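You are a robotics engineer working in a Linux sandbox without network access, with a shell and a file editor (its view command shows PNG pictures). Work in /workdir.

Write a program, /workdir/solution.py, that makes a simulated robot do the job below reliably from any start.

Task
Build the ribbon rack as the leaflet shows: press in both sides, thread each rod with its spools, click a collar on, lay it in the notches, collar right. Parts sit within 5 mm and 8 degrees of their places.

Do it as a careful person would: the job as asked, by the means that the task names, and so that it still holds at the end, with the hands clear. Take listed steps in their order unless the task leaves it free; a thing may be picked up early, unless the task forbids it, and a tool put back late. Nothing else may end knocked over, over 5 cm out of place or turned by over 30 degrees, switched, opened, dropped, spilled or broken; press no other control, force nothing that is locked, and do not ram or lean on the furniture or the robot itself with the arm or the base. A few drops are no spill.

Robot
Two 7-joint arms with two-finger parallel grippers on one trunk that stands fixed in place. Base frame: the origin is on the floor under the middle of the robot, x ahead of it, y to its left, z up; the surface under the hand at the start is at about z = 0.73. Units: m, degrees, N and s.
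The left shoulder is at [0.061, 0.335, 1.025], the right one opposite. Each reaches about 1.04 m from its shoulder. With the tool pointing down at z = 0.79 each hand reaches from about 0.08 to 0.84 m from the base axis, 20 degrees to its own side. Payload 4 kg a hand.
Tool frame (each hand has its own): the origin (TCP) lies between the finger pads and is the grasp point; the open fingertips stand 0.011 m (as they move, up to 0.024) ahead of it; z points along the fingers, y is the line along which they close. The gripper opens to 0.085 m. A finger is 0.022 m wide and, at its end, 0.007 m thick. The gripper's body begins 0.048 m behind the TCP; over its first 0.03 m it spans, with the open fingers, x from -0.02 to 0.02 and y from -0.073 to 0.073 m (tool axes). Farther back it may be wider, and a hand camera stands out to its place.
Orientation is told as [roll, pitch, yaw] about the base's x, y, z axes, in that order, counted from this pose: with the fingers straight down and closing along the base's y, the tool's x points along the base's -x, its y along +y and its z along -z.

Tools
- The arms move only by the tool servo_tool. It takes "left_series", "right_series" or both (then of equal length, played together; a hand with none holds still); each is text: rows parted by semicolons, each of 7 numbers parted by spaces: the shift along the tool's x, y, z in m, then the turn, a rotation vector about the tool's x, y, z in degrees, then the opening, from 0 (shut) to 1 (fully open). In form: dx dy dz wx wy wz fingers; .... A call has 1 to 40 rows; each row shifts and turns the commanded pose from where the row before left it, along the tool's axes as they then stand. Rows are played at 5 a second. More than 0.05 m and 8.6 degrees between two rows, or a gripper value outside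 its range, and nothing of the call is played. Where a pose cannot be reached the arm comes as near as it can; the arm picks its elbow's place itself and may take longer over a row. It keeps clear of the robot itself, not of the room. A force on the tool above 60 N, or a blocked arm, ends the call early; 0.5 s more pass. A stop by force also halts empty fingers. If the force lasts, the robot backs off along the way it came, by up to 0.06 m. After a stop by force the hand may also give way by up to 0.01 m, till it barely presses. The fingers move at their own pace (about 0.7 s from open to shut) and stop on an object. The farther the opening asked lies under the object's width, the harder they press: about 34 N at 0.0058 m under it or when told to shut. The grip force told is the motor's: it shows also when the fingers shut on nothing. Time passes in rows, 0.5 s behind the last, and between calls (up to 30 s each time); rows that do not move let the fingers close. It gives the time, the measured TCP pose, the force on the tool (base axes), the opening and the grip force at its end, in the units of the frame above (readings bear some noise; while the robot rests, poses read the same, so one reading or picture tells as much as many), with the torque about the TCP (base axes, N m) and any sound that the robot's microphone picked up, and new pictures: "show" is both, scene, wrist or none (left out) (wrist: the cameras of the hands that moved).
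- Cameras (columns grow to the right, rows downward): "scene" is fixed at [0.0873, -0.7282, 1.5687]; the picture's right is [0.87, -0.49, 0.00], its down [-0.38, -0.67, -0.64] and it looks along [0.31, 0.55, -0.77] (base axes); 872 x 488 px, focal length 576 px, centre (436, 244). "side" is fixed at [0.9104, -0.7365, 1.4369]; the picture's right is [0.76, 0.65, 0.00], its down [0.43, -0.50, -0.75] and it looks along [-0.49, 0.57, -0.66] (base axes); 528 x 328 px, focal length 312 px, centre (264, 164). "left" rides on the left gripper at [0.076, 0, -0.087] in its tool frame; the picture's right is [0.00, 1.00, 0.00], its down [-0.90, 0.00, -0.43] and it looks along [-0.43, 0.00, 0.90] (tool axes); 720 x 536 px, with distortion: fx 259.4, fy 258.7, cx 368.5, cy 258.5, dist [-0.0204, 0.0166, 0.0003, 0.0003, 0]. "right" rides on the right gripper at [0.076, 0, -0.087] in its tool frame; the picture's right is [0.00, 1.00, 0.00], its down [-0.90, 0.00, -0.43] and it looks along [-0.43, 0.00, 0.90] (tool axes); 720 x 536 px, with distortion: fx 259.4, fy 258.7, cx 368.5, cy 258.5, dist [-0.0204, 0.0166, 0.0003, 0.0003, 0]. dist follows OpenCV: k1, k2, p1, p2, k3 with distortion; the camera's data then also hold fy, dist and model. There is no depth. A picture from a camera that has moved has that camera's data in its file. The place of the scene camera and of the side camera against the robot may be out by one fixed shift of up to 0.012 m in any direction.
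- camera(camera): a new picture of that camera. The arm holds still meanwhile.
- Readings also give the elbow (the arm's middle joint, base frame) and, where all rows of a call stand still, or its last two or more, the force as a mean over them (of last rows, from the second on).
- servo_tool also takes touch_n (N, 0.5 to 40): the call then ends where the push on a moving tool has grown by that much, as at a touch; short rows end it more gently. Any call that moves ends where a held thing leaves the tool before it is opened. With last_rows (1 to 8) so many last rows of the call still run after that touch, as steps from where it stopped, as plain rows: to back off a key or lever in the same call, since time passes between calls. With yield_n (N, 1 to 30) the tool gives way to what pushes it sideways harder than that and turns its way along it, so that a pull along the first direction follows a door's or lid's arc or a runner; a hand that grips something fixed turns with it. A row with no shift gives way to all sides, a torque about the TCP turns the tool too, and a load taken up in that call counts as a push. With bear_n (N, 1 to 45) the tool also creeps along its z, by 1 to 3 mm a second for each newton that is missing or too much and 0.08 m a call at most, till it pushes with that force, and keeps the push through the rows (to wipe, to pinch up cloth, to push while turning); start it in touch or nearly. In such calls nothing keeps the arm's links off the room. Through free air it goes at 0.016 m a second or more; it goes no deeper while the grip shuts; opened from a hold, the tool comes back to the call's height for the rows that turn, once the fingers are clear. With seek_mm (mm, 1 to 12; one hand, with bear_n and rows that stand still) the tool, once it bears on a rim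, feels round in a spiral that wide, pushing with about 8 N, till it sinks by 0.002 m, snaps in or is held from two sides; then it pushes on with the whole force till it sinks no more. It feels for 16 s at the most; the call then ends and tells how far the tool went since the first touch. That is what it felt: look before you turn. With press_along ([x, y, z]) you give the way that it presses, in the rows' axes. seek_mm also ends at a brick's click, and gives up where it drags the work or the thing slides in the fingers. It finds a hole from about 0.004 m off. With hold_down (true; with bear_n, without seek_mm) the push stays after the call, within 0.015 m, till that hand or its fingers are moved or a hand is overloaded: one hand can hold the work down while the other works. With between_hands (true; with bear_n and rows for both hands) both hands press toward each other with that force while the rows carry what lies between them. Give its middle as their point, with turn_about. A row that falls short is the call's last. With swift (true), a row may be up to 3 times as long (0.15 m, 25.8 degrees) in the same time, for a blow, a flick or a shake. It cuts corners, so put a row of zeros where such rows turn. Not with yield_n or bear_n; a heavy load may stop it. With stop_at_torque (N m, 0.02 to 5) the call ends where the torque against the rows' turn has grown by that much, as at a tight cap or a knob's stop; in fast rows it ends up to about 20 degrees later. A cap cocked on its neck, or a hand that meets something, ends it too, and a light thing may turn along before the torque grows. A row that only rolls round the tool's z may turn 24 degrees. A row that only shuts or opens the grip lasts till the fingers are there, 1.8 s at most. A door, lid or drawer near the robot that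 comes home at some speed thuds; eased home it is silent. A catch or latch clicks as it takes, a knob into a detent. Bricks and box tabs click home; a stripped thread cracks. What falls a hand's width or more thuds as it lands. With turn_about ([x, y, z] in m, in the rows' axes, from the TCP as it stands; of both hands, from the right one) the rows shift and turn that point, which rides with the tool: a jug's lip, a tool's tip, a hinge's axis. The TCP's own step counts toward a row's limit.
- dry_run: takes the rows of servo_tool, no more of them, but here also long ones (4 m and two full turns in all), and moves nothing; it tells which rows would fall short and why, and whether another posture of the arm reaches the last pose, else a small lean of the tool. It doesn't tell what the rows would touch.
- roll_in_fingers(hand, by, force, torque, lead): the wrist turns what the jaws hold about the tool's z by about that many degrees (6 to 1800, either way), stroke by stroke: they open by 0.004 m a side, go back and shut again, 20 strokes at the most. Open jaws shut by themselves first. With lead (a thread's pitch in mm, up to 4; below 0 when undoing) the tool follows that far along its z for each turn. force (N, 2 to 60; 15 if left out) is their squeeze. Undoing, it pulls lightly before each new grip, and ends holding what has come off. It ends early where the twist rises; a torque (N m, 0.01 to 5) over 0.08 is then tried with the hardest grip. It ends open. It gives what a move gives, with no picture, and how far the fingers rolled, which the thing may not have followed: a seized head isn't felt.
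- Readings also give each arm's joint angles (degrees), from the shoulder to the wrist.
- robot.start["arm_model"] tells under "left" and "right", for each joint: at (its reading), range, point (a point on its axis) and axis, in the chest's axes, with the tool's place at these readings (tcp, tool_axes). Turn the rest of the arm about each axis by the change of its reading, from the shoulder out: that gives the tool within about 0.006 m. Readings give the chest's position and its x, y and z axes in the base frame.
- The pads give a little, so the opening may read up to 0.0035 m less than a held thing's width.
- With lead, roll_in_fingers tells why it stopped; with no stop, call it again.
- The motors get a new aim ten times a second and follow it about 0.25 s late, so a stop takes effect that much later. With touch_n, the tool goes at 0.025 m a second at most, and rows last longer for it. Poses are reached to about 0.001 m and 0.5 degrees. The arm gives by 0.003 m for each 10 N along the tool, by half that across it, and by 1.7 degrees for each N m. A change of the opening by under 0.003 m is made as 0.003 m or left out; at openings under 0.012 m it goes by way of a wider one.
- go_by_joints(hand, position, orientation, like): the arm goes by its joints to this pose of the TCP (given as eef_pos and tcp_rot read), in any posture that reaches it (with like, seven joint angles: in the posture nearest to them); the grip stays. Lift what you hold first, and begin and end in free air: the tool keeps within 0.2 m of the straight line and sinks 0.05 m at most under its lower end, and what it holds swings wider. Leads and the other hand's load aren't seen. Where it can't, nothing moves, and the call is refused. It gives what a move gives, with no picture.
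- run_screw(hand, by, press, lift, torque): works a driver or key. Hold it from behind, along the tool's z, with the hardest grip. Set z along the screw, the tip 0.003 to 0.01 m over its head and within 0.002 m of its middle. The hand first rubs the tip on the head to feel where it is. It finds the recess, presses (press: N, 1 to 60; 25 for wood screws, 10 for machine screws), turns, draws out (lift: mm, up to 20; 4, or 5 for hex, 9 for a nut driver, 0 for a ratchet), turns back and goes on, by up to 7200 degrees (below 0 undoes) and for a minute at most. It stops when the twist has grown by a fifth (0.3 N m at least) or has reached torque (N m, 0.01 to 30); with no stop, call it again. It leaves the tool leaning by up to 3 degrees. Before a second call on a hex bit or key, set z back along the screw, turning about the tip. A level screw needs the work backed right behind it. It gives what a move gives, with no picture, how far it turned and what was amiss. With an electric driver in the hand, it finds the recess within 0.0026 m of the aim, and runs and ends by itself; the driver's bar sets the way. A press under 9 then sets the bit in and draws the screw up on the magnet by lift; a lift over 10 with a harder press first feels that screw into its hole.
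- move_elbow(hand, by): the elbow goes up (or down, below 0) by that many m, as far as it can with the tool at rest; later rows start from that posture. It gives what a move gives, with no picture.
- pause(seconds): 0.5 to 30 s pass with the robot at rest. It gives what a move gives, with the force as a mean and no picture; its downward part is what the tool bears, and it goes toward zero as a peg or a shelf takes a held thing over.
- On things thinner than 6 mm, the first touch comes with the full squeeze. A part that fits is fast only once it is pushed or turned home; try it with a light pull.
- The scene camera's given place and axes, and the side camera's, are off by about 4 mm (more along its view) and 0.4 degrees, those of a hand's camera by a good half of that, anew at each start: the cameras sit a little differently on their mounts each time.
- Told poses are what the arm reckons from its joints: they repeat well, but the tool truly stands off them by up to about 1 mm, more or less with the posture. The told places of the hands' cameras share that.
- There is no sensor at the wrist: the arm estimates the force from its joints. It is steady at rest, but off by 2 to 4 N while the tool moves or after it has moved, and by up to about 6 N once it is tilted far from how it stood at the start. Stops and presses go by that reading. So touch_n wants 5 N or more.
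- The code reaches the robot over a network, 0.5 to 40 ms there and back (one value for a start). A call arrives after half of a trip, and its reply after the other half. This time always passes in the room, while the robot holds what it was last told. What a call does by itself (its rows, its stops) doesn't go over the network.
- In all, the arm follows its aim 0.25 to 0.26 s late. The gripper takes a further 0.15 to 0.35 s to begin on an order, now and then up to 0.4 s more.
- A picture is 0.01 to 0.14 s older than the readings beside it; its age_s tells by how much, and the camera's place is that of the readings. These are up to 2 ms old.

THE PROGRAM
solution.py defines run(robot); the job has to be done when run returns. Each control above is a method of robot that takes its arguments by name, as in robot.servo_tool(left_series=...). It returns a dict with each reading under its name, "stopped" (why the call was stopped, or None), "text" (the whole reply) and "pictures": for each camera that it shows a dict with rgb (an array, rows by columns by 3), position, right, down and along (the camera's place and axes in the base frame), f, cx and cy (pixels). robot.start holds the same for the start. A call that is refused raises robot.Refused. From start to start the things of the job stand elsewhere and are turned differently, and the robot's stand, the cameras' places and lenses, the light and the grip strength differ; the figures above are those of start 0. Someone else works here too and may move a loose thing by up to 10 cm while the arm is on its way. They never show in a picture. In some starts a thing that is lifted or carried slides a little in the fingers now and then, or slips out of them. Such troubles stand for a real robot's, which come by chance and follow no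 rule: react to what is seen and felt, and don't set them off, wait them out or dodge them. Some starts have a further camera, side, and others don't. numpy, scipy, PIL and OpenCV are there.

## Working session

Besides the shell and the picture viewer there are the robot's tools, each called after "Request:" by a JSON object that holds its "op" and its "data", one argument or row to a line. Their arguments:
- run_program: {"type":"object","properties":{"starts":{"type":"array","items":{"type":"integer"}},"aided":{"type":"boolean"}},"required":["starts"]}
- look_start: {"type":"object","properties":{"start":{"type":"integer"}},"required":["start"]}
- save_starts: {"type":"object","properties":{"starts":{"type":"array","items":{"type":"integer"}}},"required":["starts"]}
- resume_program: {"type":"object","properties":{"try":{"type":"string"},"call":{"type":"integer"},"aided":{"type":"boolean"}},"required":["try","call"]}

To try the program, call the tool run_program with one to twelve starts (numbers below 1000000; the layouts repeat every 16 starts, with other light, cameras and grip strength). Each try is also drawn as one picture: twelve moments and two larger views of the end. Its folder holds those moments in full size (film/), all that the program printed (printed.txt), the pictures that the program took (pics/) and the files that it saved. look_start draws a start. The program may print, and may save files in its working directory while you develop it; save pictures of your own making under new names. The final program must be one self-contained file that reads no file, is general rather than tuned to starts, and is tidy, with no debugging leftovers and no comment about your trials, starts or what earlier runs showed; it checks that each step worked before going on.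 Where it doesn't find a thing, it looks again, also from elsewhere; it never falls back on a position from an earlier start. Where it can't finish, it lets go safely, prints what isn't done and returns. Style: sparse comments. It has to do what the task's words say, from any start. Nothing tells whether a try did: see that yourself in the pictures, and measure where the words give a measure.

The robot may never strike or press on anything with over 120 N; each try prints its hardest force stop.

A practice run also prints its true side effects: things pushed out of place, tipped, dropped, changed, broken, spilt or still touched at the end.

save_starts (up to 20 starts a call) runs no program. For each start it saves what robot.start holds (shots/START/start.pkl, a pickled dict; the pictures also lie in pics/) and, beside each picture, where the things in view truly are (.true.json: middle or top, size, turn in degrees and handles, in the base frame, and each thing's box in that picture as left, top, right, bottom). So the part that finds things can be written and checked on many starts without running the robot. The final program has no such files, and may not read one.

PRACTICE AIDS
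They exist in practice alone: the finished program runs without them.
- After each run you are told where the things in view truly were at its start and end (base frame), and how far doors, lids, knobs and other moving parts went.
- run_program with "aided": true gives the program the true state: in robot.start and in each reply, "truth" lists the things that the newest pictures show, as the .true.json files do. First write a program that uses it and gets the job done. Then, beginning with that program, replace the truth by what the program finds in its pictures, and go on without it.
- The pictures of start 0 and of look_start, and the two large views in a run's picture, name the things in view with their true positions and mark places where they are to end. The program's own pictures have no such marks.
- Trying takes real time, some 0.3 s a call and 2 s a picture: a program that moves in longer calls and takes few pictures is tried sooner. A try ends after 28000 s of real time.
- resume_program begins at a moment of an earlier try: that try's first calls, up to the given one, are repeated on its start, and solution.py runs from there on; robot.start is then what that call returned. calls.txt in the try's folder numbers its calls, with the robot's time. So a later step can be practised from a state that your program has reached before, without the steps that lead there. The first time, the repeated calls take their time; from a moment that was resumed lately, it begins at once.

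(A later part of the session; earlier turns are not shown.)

Request:
{"op": "run_program", "data": {
  "starts": [80,81,83,86,87,90,92,95]
}}

```text
start 80: the program ran to its end; ended at 1746 s after 901 calls; force stops 0; side effects: none; picture: runs/029_start80/film.png
truly, at the start (base frame, m): spool rod middle [0.455, -0.018, 0.811], turned 141.0 degrees; red ribbon spool middle [0.481, -0.388, 0.75], turned -80.0 degrees; gold ribbon spool middle [0.514, 0.205, 0.75], turned -90.0 degrees; green ribbon spool middle [0.499, -0.501, 0.75], turned -68.0 degrees; white ribbon spool middle [0.67, 0.106, 0.75], turned -86.0 degrees; spool rod middle [0.515, -0.015, 0.816], turned -90.0 degrees; blue ribbon spool middle [0.419, 0.12, 0.75], turned -90.0 degrees; white ribbon spool middle [0.407, -0.539, 0.75], turned 93.0 degrees; pink ribbon spool middle [0.399, 0.287, 0.75], turned 99.0 degrees; red ribbon spool middle [0.691, 0.238, 0.75], turned 144.0 degrees; spool rod middle [0.559, -0.014, 0.802], turned 135.0 degrees; green ribbon spool middle [0.514, 0.12, 0.75], turned -90.0 degrees; pink ribbon spool middle [0.348, -0.382, 0.75], turned 157.0 degrees; gold ribbon spool middle [0.616, -0.51, 0.75], turned -109.0 degrees; blue ribbon spool middle [0.641, -0.407, 0.75], turned 169.0 degrees; stepped rack side middle [0.529, -0.275, 0.787], turned -90.0 degrees
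truly, at the end (base frame, m): spool rod middle [0.591, -0.149, 0.829], turned 0.0 degrees; red ribbon spool middle [0.481, -0.388, 0.75], turned -80.0 degrees; gold ribbon spool middle [0.591, -0.158, 0.828], turned 0.0 degrees; green ribbon spool middle [0.499, -0.501, 0.75], turned -68.0 degrees; white ribbon spool middle [0.551, -0.118, 0.784], turned 57.0 degrees; spool rod middle [0.519, -0.015, 0.815], turned -134.0 degrees; blue ribbon spool middle [0.591, -0.181, 0.828], turned 0.0 degrees; white ribbon spool middle [0.407, -0.539, 0.75], turned 93.0 degrees; pink ribbon spool middle [0.591, -0.136, 0.828], turned 0.0 degrees; red ribbon spool middle [0.503, -0.059, 0.804], turned 171.0 degrees; spool rod middle [0.619, -0.015, 0.815], turned -166.0 degrees; green ribbon spool middle [0.591, -0.113, 0.828], turned 0.0 degrees; pink ribbon spool middle [0.567, -0.14, 0.784], turned -83.0 degrees; gold ribbon spool middle [0.616, -0.51, 0.75], turned -109.0 degrees; blue ribbon spool middle [0.52, -0.014, 0.78], turned 86.0 degrees; stepped rack side middle [0.529, -0.211, 0.795], turned -90.0 degrees
Given up (not found: rod). Still to do: lay the middle rod in its notches, thread the front rod, click its collar on, lay the front rod in its notches.
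FAIL ['581:the collar was missed', '700:the rod slipped out of the fingers', '809:the rod is not where it should be', '896:not found: rod', '997:not found: rod', '1090:not found: rod', '1171:not found: rod', '1246:not found: rod', '1338:not found: rod', '1444:not found: rod', '1551:the rod is not where it should be', '1644:not found: rod', '1732:not found: rod']

start 81: the program ran to its end; ended at 997 s after 548 calls; force stops 0; side effects: none; picture: runs/029_start81/film.png
truly, at the start (base frame, m): spool rod middle [0.401, 0.08, 0.811], turned -26.0 degrees; red ribbon spool middle [0.439, -0.31, 0.75], turned 85.0 degrees; gold ribbon spool middle [0.464, 0.305, 0.75], turned -90.0 degrees; green ribbon spool middle [0.442, -0.483, 0.75], turned -22.0 degrees; white ribbon spool middle [0.536, 0.231, 0.75], turned 11.0 degrees; spool rod middle [0.469, 0.085, 0.815], turned -90.0 degrees; blue ribbon spool middle [0.369, 0.22, 0.75], turned -90.0 degrees; white ribbon spool middle [0.299, -0.452, 0.75], turned 173.0 degrees; pink ribbon spool middle [0.391, 0.296, 0.75], turned -177.0 degrees; red ribbon spool middle [0.658, 0.272, 0.75], turned -37.0 degrees; spool rod middle [0.637, 0.095, 0.796], turned -93.0 degrees; green ribbon spool middle [0.464, 0.22, 0.75], turned -90.0 degrees; pink ribbon spool middle [0.344, -0.336, 0.75], turned -168.0 degrees; gold ribbon spool middle [0.572, -0.453, 0.75], turned 44.0 degrees; blue ribbon spool middle [0.6, -0.341, 0.75], turned -125.0 degrees; stepped rack side middle [0.479, -0.175, 0.787], turned -90.0 degrees
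truly, at the end (base frame, m): spool rod middle [0.541, -0.049, 0.829], turned -180.0 degrees; red ribbon spool middle [0.417, -0.014, 0.796], turned 0.0 degrees; gold ribbon spool middle [0.417, -0.037, 0.796], turned -180.0 degrees; green ribbon spool middle [0.417, -0.059, 0.796], turned 0.0 degrees; white ribbon spool middle [0.479, -0.038, 0.812], turned 0.0 degrees; spool rod middle [0.479, -0.05, 0.813], turned 0.0 degrees; blue ribbon spool middle [0.542, -0.08, 0.828], turned 0.0 degrees; white ribbon spool middle [0.418, -0.081, 0.796], turned -180.0 degrees; pink ribbon spool middle [0.541, -0.036, 0.828], turned 0.0 degrees; red ribbon spool middle [0.479, -0.082, 0.812], turned 0.0 degrees; spool rod middle [0.418, -0.05, 0.797], turned -180.0 degrees; green ribbon spool middle [0.541, -0.013, 0.828], turned 0.0 degrees; pink ribbon spool middle [0.479, -0.059, 0.812], turned -180.0 degrees; gold ribbon spool middle [0.541, -0.058, 0.828], turned -180.0 degrees; blue ribbon spool middle [0.479, -0.015, 0.812], turned 0.0 degrees; stepped rack side middle [0.479, 0.012, 0.795], turned -90.0 degrees
OK ['867:there is no way to put the rod in its place', '867:there is no way to put the rod in its place']

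start 83: the program ran to its end; ended at 944 s after 514 calls; force stops 0; side effects: none; picture: runs/029_start83/film.png
truly, at the start (base frame, m): spool rod middle [0.335, 0.065, 0.811], turned -162.0 degrees; red ribbon spool middle [0.454, -0.372, 0.75], turned -110.0 degrees; gold ribbon spool middle [0.464, 0.305, 0.75], turned -90.0 degrees; green ribbon spool middle [0.451, -0.452, 0.75], turned 161.0 degrees; white ribbon spool middle [0.634, 0.212, 0.75], turned 2.0 degrees; spool rod middle [0.469, 0.085, 0.815], turned -84.0 degrees; blue ribbon spool middle [0.389, 0.256, 0.75], turned 75.0 degrees; white ribbon spool middle [0.336, -0.397, 0.75], turned -31.0 degrees; pink ribbon spool middle [0.369, 0.381, 0.75], turned 180.0 degrees; red ribbon spool middle [0.633, 0.287, 0.75], turned -46.0 degrees; spool rod middle [0.47, 0.114, 0.751], turned 67.0 degrees; green ribbon spool middle [0.461, 0.228, 0.75], turned -171.0 degrees; pink ribbon spool middle [0.369, -0.3, 0.75], turned -90.0 degrees; gold ribbon spool middle [0.588, -0.451, 0.75], turned 32.0 degrees; blue ribbon spool middle [0.64, -0.365, 0.75], turned 111.0 degrees; stepped rack side middle [0.479, -0.175, 0.787], turned -90.0 degrees
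truly, at the end (base frame, m): spool rod middle [0.542, -0.05, 0.829], turned 0.0 degrees; red ribbon spool middle [0.419, -0.013, 0.796], turned 180.0 degrees; gold ribbon spool middle [0.542, -0.059, 0.828], turned 0.0 degrees; green ribbon spool middle [0.418, -0.058, 0.796], turned 180.0 degrees; white ribbon spool middle [0.48, -0.037, 0.812], turned 0.0 degrees; spool rod middle [0.48, -0.05, 0.813], turned 0.0 degrees; blue ribbon spool middle [0.481, -0.014, 0.812], turned 180.0 degrees; white ribbon spool middle [0.418, -0.08, 0.796], turned 0.0 degrees; pink ribbon spool middle [0.542, -0.037, 0.828], turned 0.0 degrees; red ribbon spool middle [0.48, -0.081, 0.812], turned 0.0 degrees; spool rod middle [0.418, -0.049, 0.797], turned 0.0 degrees; green ribbon spool middle [0.543, -0.015, 0.828], turned 0.0 degrees; pink ribbon spool middle [0.48, -0.059, 0.812], turned 0.0 degrees; gold ribbon spool middle [0.419, -0.036, 0.796], turned 180.0 degrees; blue ribbon spool middle [0.542, -0.082, 0.828], turned 0.0 degrees; stepped rack side middle [0.48, 0.012, 0.795], turned -90.0 degrees
OK ['128:the rod slipped out of the fingers']

start 86: the program ran to its end; ended at 1097 s after 633 calls; force stops 0; side effects: none; picture: runs/029_start86/film.png
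truly, at the start (base frame, m): spool rod middle [0.652, 0.13, 0.751], turned -92.0 degrees; red ribbon spool middle [0.664, -0.3, 0.75], turned -90.0 degrees; gold ribbon spool middle [0.664, 0.305, 0.75], turned -90.0 degrees; green ribbon spool middle [0.718, -0.48, 0.75], turned -159.0 degrees; white ribbon spool middle [0.759, 0.22, 0.75], turned -90.0 degrees; spool rod middle [0.669, 0.085, 0.815], turned -90.0 degrees; blue ribbon spool middle [0.579, 0.231, 0.75], turned -66.0 degrees; white ribbon spool middle [0.542, -0.441, 0.75], turned -162.0 degrees; pink ribbon spool middle [0.569, 0.305, 0.75], turned -90.0 degrees; red ribbon spool middle [0.863, 0.249, 0.75], turned -106.0 degrees; spool rod middle [0.777, -0.003, 0.763], turned 0.0 degrees; green ribbon spool middle [0.664, 0.22, 0.75], turned -90.0 degrees; pink ribbon spool middle [0.569, -0.3, 0.75], turned -90.0 degrees; gold ribbon spool middle [0.826, -0.434, 0.75], turned -65.0 degrees; blue ribbon spool middle [0.735, -0.392, 0.75], turned -86.0 degrees; stepped rack side middle [0.679, -0.175, 0.787], turned -90.0 degrees
truly, at the end (base frame, m): spool rod middle [0.741, -0.05, 0.829], turned 180.0 degrees; red ribbon spool middle [0.618, -0.014, 0.796], turned 0.0 degrees; gold ribbon spool middle [0.741, -0.058, 0.828], turned 0.0 degrees; green ribbon spool middle [0.741, -0.014, 0.828], turned 0.0 degrees; white ribbon spool middle [0.679, -0.038, 0.812], turned 0.0 degrees; spool rod middle [0.679, -0.051, 0.813], turned 0.0 degrees; blue ribbon spool middle [0.741, -0.081, 0.828], turned 0.0 degrees; white ribbon spool middle [0.617, -0.081, 0.796], turned 180.0 degrees; pink ribbon spool middle [0.741, -0.036, 0.828], turned 0.0 degrees; red ribbon spool middle [0.678, -0.082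, 0.812], turned 0.0 degrees; spool rod middle [0.617, -0.049, 0.797], turned 0.0 degrees; green ribbon spool middle [0.617, -0.059, 0.796], turned 0.0 degrees; pink ribbon spool middle [0.678, -0.06, 0.812], turned 0.0 degrees; gold ribbon spool middle [0.617, -0.037, 0.796], turned 0.0 degrees; blue ribbon spool middle [0.679, -0.015, 0.812], turned 0.0 degrees; stepped rack side middle [0.679, 0.013, 0.795], turned -90.0 degrees
OK ['283:the rod is not where it should be']

start 87: the program ran to its end; ended at 1101 s after 596 calls; force stops 0; side effects: none; picture: runs/029_start87/film.png
truly, at the start (base frame, m): spool rod middle [0.468, 0.186, 0.815], turned -92.0 degrees; red ribbon spool middle [0.552, -0.188, 0.75], turned 53.0 degrees; gold ribbon spool middle [0.564, 0.405, 0.75], turned -90.0 degrees; green ribbon spool middle [0.575, -0.323, 0.75], turned 108.0 degrees; white ribbon spool middle [0.684, 0.336, 0.75], turned 10.0 degrees; spool rod middle [0.474, 0.148, 0.751], turned -55.0 degrees; blue ribbon spool middle [0.485, 0.359, 0.75], turned -113.0 degrees; white ribbon spool middle [0.453, -0.358, 0.75], turned -98.0 degrees; pink ribbon spool middle [0.448, 0.445, 0.75], turned 29.0 degrees; red ribbon spool middle [0.705, 0.482, 0.75], turned 142.0 degrees; spool rod middle [0.669, 0.185, 0.815], turned -90.0 degrees; green ribbon spool middle [0.564, 0.32, 0.75], turned -90.0 degrees; pink ribbon spool middle [0.423, -0.182, 0.75], turned -164.0 degrees; gold ribbon spool middle [0.698, -0.317, 0.75], turned -152.0 degrees; blue ribbon spool middle [0.659, -0.2, 0.75], turned -90.0 degrees; stepped rack side middle [0.579, -0.075, 0.787], turned -90.0 degrees
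truly, at the end (base frame, m): spool rod middle [0.643, 0.05, 0.829], turned 0.0 degrees; red ribbon spool middle [0.519, 0.086, 0.796], turned 0.0 degrees; gold ribbon spool middle [0.642, 0.041, 0.828], turned 0.0 degrees; green ribbon spool middle [0.643, 0.086, 0.828], turned 0.0 degrees; white ribbon spool middle [0.581, 0.062, 0.812], turned 0.0 degrees; spool rod middle [0.581, 0.049, 0.813], turned 0.0 degrees; blue ribbon spool middle [0.581, 0.085, 0.812], turned 0.0 degrees; white ribbon spool middle [0.519, 0.019, 0.796], turned 0.0 degrees; pink ribbon spool middle [0.581, 0.04, 0.812], turned 0.0 degrees; red ribbon spool middle [0.581, 0.018, 0.812], turned 180.0 degrees; spool rod middle [0.519, 0.05, 0.797], turned 180.0 degrees; green ribbon spool middle [0.519, 0.041, 0.796], turned 180.0 degrees; pink ribbon spool middle [0.643, 0.063, 0.828], turned 0.0 degrees; gold ribbon spool middle [0.519, 0.064, 0.796], turned 180.0 degrees; blue ribbon spool middle [0.642, 0.019, 0.828], turned 180.0 degrees; stepped rack side middle [0.58, 0.112, 0.795], turned -90.0 degrees
OK ['190:the rod is not where it should be', '804:the red spool slipped out of the fingers']

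start 90: the program ran to its end; ended at 936 s after 521 calls; force stops 0; side effects: none; picture: runs/029_start90/film.png
truly, at the start (base frame, m): spool rod middle [0.419, -0.015, 0.815], turned -90.0 degrees; red ribbon spool middle [0.491, -0.385, 0.75], turned 152.0 degrees; gold ribbon spool middle [0.514, 0.205, 0.75], turned -90.0 degrees; green ribbon spool middle [0.562, -0.568, 0.75], turned 75.0 degrees; white ribbon spool middle [0.663, 0.129, 0.75], turned 143.0 degrees; spool rod middle [0.519, -0.014, 0.815], turned -94.0 degrees; blue ribbon spool middle [0.431, 0.109, 0.75], turned -179.0 degrees; white ribbon spool middle [0.459, -0.507, 0.75], turned -78.0 degrees; pink ribbon spool middle [0.409, 0.276, 0.75], turned 160.0 degrees; red ribbon spool middle [0.625, 0.287, 0.75], turned -81.0 degrees; spool rod middle [0.513, -0.041, 0.751], turned 70.0 degrees; green ribbon spool middle [0.514, 0.12, 0.75], turned -90.0 degrees; pink ribbon spool middle [0.419, -0.4, 0.75], turned -90.0 degrees; gold ribbon spool middle [0.704, -0.427, 0.75], turned 86.0 degrees; blue ribbon spool middle [0.577, -0.396, 0.75], turned 145.0 degrees; stepped rack side middle [0.529, -0.275, 0.787], turned -90.0 degrees
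truly, at the end (base frame, m): spool rod middle [0.592, -0.149, 0.829], turned 0.0 degrees; red ribbon spool middle [0.469, -0.114, 0.796], turned 180.0 degrees; gold ribbon spool middle [0.469, -0.136, 0.796], turned 0.0 degrees; green ribbon spool middle [0.591, -0.114, 0.828], turned 0.0 degrees; white ribbon spool middle [0.53, -0.137, 0.812], turned 179.0 degrees; spool rod middle [0.53, -0.15, 0.813], turned -1.0 degrees; blue ribbon spool middle [0.53, -0.114, 0.812], turned 179.0 degrees; white ribbon spool middle [0.468, -0.181, 0.796], turned 0.0 degrees; pink ribbon spool middle [0.591, -0.137, 0.828], turned 0.0 degrees; red ribbon spool middle [0.53, -0.181, 0.812], turned -1.0 degrees; spool rod middle [0.469, -0.149, 0.797], turned 0.0 degrees; green ribbon spool middle [0.469, -0.159, 0.796], turned 180.0 degrees; pink ribbon spool middle [0.53, -0.159, 0.812], turned -1.0 degrees; gold ribbon spool middle [0.592, -0.159, 0.828], turned 0.0 degrees; blue ribbon spool middle [0.592, -0.181, 0.828], turned 0.0 degrees; stepped rack side middle [0.53, -0.088, 0.795], turned -90.0 degrees
OK ['468:the white spool slipped out of the fingers']

start 92: the program ran to its end; ended at 905 s after 522 calls; force stops 0; side effects: none; picture: runs/029_start92/film.png
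truly, at the start (base frame, m): spool rod middle [0.519, -0.015, 0.815], turned -90.0 degrees; red ribbon spool middle [0.571, -0.406, 0.75], turned -55.0 degrees; gold ribbon spool middle [0.614, 0.205, 0.75], turned -90.0 degrees; green ribbon spool middle [0.596, -0.533, 0.75], turned -47.0 degrees; white ribbon spool middle [0.761, 0.13, 0.75], turned 64.0 degrees; spool rod middle [0.715, -0.044, 0.751], turned -126.0 degrees; blue ribbon spool middle [0.525, 0.166, 0.75], turned 47.0 degrees; white ribbon spool middle [0.51, -0.554, 0.75], turned -178.0 degrees; pink ribbon spool middle [0.499, 0.261, 0.75], turned 59.0 degrees; red ribbon spool middle [0.72, 0.228, 0.75], turned 95.0 degrees; spool rod middle [0.719, -0.015, 0.815], turned -90.0 degrees; green ribbon spool middle [0.614, 0.12, 0.75], turned -90.0 degrees; pink ribbon spool middle [0.452, -0.389, 0.75], turned 92.0 degrees; gold ribbon spool middle [0.712, -0.572, 0.75], turned 5.0 degrees; blue ribbon spool middle [0.709, -0.4, 0.75], turned -90.0 degrees; stepped rack side middle [0.629, -0.275, 0.787], turned -90.0 degrees
truly, at the end (base frame, m): spool rod middle [0.689, -0.149, 0.829], turned 180.0 degrees; red ribbon spool middle [0.626, -0.18, 0.812], turned 0.0 degrees; gold ribbon spool middle [0.565, -0.134, 0.796], turned 180.0 degrees; green ribbon spool middle [0.69, -0.113, 0.828], turned 0.0 degrees; white ribbon spool middle [0.627, -0.136, 0.812], turned 180.0 degrees; spool rod middle [0.627, -0.149, 0.813], turned 180.0 degrees; blue ribbon spool middle [0.626, -0.113, 0.812], turned 180.0 degrees; white ribbon spool middle [0.565, -0.178, 0.796], turned 0.0 degrees; pink ribbon spool middle [0.689, -0.136, 0.828], turned 0.0 degrees; red ribbon spool middle [0.565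, -0.111, 0.796], turned 180.0 degrees; spool rod middle [0.565, -0.147, 0.797], turned 0.0 degrees; green ribbon spool middle [0.565, -0.156, 0.796], turned 0.0 degrees; pink ribbon spool middle [0.626, -0.158, 0.812], turned 180.0 degrees; gold ribbon spool middle [0.69, -0.158, 0.828], turned 0.0 degrees; blue ribbon spool middle [0.689, -0.18, 0.828], turned 180.0 degrees; stepped rack side middle [0.627, -0.086, 0.795], turned -90.0 degrees
OK ['109:the rod is not where it should be']

start 95: the program ran to its end; ended at 1021 s after 561 calls; force stops 0; side effects: none; picture: runs/029_start95/film.png
truly, at the start (base frame, m): spool rod middle [0.562, 0.132, 0.751], turned -84.0 degrees; red ribbon spool middle [0.563, -0.292, 0.75], turned -6.0 degrees; gold ribbon spool middle [0.564, 0.305, 0.75], turned -90.0 degrees; green ribbon spool middle [0.593, -0.467, 0.75], turned 104.0 degrees; white ribbon spool middle [0.736, 0.225, 0.75], turned -89.0 degrees; spool rod middle [0.666, 0.038, 0.759], turned 74.0 degrees; blue ribbon spool middle [0.469, 0.22, 0.75], turned -90.0 degrees; white ribbon spool middle [0.505, -0.458, 0.75], turned 84.0 degrees; pink ribbon spool middle [0.436, 0.293, 0.75], turned 34.0 degrees; red ribbon spool middle [0.707, 0.319, 0.75], turned 1.0 degrees; spool rod middle [0.669, 0.085, 0.815], turned -90.0 degrees; green ribbon spool middle [0.55, 0.231, 0.75], turned 8.0 degrees; pink ribbon spool middle [0.457, -0.356, 0.75], turned -30.0 degrees; gold ribbon spool middle [0.706, -0.464, 0.75], turned 153.0 degrees; blue ribbon spool middle [0.726, -0.314, 0.75], turned 178.0 degrees; stepped rack side middle [0.579, -0.175, 0.787], turned -90.0 degrees
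truly, at the end (base frame, m): spool rod middle [0.581, -0.05, 0.813], turned 179.0 degrees; red ribbon spool middle [0.519, -0.013, 0.796], turned 0.0 degrees; gold ribbon spool middle [0.519, -0.035, 0.796], turned 0.0 degrees; green ribbon spool middle [0.643, -0.013, 0.828], turned 0.0 degrees; white ribbon spool middle [0.581, -0.037, 0.812], turned -1.0 degrees; spool rod middle [0.642, -0.049, 0.829], turned 0.0 degrees; blue ribbon spool middle [0.581, -0.014, 0.812], turned -1.0 degrees; white ribbon spool middle [0.518, -0.08, 0.796], turned 180.0 degrees; pink ribbon spool middle [0.643, -0.036, 0.828], turned 179.0 degrees; red ribbon spool middle [0.581, -0.081, 0.812], turned -1.0 degrees; spool rod middle [0.519, -0.048, 0.797], turned 0.0 degrees; green ribbon spool middle [0.519, -0.058, 0.796], turned 0.0 degrees; pink ribbon spool middle [0.581, -0.059, 0.812], turned -1.0 degrees; gold ribbon spool middle [0.642, -0.059, 0.828], turned 0.0 degrees; blue ribbon spool middle [0.642, -0.081, 0.828], turned 0.0 degrees; stepped rack side middle [0.582, 0.013, 0.795], turned -90.0 degrees
OK ['507:the white spool was missed']
```

```bash
cd /workdir; awk '$1>555 && $1<900' runs/029_start80/log.txt | grep -v "   shot " | cut -c1-215 | head -90
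```

```text
 555.3      left [-10.9 132.4 177.5] F [1.  3.6 2.4] gap 49.7 
 557.4      left [-11.5 133.8 166.7] F [0.1 2.3 1.4] gap 49.7 
 560.3      left [-10.8 134.3 123.8] F [1.8 1.9 3.2] gap 49.7 
 560.3   lower None
 563.6   fit rod 85/47 moved [ 0.3  1.  -1.2] tilt 0.0
 563.6 THREAD rod
 563.6   TAKE collar [ 89.1 200.9   4.2] 0.41 left az41 tilt15 cam+0.3 in part [ 3.2  2.7 21.5] open 46
 570.8   fit collar 79/81 moved [-0.1  0.7 -0.1] tilt 0.0
 581.2   take failed: ['[ 92.7 203.1  84.9] F[1.7 2.1 2. ] g50.4', '[ 91.6 204.4  56. ] F[1.1 1.4 1. ] g46.3', '[ 92.4 204.6  25.4] F[0.6 2.3 2.1] g46.3', '[ 92.6 204.5  25.6] F[0.6 2.3 2.1] g0.0', '[ 92.6 204.6  25
 581.2 TROUBLE thread the collar was missed
 581.2 LOOK_AGAIN
 628.5   review 55/44 0/0 96/44 91/39 0/0 0/0 79/44 64/44 74/1785 68/1372 77/1466 77/1481 67/1222 77/1466 70/635 6/387 91/430 87/496 81/396 78/308 82/290 lost collar
 628.5   search collar (array([112. , 250.5,   5.1]), array([0., 0., 1.]))
 628.5 THREAD rod
 628.5   TAKE collar [112.  250.5   5.1] 0.49 right az199 tilt14 cam+0.3 in part [-3.6 -1.3 20.5] open 46
 638.0   fit collar 77/81 moved [ 1.5  1.1 -0.3] tilt 0.0
 650.4   fit rod 93/47 moved [ 1.   3.6 -1. ] tilt 0.0
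 650.4   measure az199 tilt14 cam+0.3 hold [-1.8  0.   2.2] [ 0.  -1.7  0. ] gap 29.5 supports 94/57 94/57 79/63 90/57 84/55 67/38 93/47
 651.9   fit rod 95/46 moved [-0.   0.  -0.5] tilt 0.0
 651.9   measure az200 tilt17 cam+0.3 hold [ 0. -0.  0.] [ 0.  -0.3  0. ] gap 29.5 supports 95/57 95/57 81/63 94/57 85/55 81/38 95/46
 654.3      right [ -7.2 137.8 180.8] F [-0.9 -1.5 -1.2] gap 29.5 
 656.5      right [ -8.6 137.2 170.6] F [-0.4 -1.  -2. ] gap 29.5 
 658.6      right [ -8.9 137.2 148.7] F [0.7 0.4 1.2] gap 29.5 
 658.6   lower None
 661.7   fit rod 67/234 moved [ 0.  -0.5 -0.2] tilt 0.0
 661.7 CLICK_COLLAR rod
 668.3      right [ -4.6 137.5 155.7] F [-0.2  0.8 -0.4] gap 14.4 
 669.5      right [ -4.1 137.8 154.2] F [-1.3  1.   1.5] gap 14.4 
 670.6      right [ -3.9 138.1 154.1] F [-2.1 -0.5  5. ] gap 14.4 
 671.7      right [ -3.7 138.  154.1] F [-2.1 -0.1  7.9] gap 14.4 
 672.9      right [ -3.9 138.6 154.2] F [-1.4 -0.9 10.7] gap 14.4 
 674.0      right [ -3.8 138.5 153. ] F [-1.  -0.1 13.9] gap 14.4  heard: snap
 675.1      right [ -4.1 137.8 153.1] F [-0.8  0.9  5.5] gap 14.4 
 676.3      right [ -4.2 137.7 153.2] F [-0.8  1.4  2.2] gap 14.4 
 676.3   press True
 677.8 LAY rod
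 677.8   TAKE rod [ -5.  138.2  74.8] 3.59 left az96 tilt69 cam-0.9 in part [-1.2 11.2 74.1] open 66
 689.4   fit rod 64/248 moved [-1.9 -0.9 -0.5] tilt 0.0
 700.2      left [ -8.5 125.8 143.8] F [-0.9  1.8  0.7] gap 38.9 stopped in row 10 (left hand): the held thing left the tool; the commanded pose is now the measured one heard: pop
 700.2 TROUBLE lay the rod slipped out of the fingers
 700.2 LOOK_AGAIN
 751.4   review 73/44 0/0 90/44 83/44 0/0 0/0 86/44 88/44 72/1784 67/1441 67/680 90/436 87/447 83/319 84/391 82/174 lost
 751.4   search rod (array([ -5.1, 136.2,  75.9]), array([-0., -0.,  1.]))
 751.4 LAY rod
 751.4   TAKE rod [ -5.1 136.2  75.9] 3.79 right az170 tilt60 cam-0.9 in part [-13.6   2.9  78. ] open 66
 769.2   fit rod 62/266 moved [-0.1  0.7 -1.2] tilt 0.5
 786.6      right [-10.4  50.7 169.6] F [-0.1  2.  -1.7] gap 49.7  heard: thud
 793.1   fit base 80/128 moved [-0.4 -0.  -0.9] tilt 0.0
 793.1   measure az221 tilt50 cam+0.4 hold [1.9 0.8 0.3] [  0.1 -16.9  -0.1] gap 49.7 supports 17/240 22/252 15/260 18/238 20/256 18/230 80/128
 798.6   fit base 80/106 moved [ 0.2  0.  -0.3] tilt 0.0
 798.6   measure az241 tilt56 cam+0.6 hold [ 0.2 -0.2 -1.2] [ 0.2 -1.7 -0.1] gap 49.7 supports 20/216 21/199 20/209 20/238 12/246 14/182 80/106
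 803.1      right [ -1.5  -8.9 104.5] F [-0.4 -1.2  1.5] gap 49.7 
 805.2      right [-1.8 -9.5 92.4] F [-0.6 -1.3  1. ] gap 49.7 
 806.4      right [-1.6 -9.2 93.6] F [-0.5 -0.7  0.3] gap 49.7 
 806.4   lower None
 809.6   fit rod 11/210 moved [0. 0. 0.] tilt 90.0
 809.6 TROUBLE lay the rod is not where it should be
 809.6 LOOK_AGAIN
 864.9   review 0/0 0/0 98/44 81/44 70/44 85/44 79/44 91/44 71/1645 68/1397 12/1430 72/675 90/428 88/533 79/354 84/409 84/282 lost rod
 864.9   search rod None
 896.3   search rod None
 896.3 TROUBLE look_again not found: rod
 896.3 LOOK_AGAIN
```

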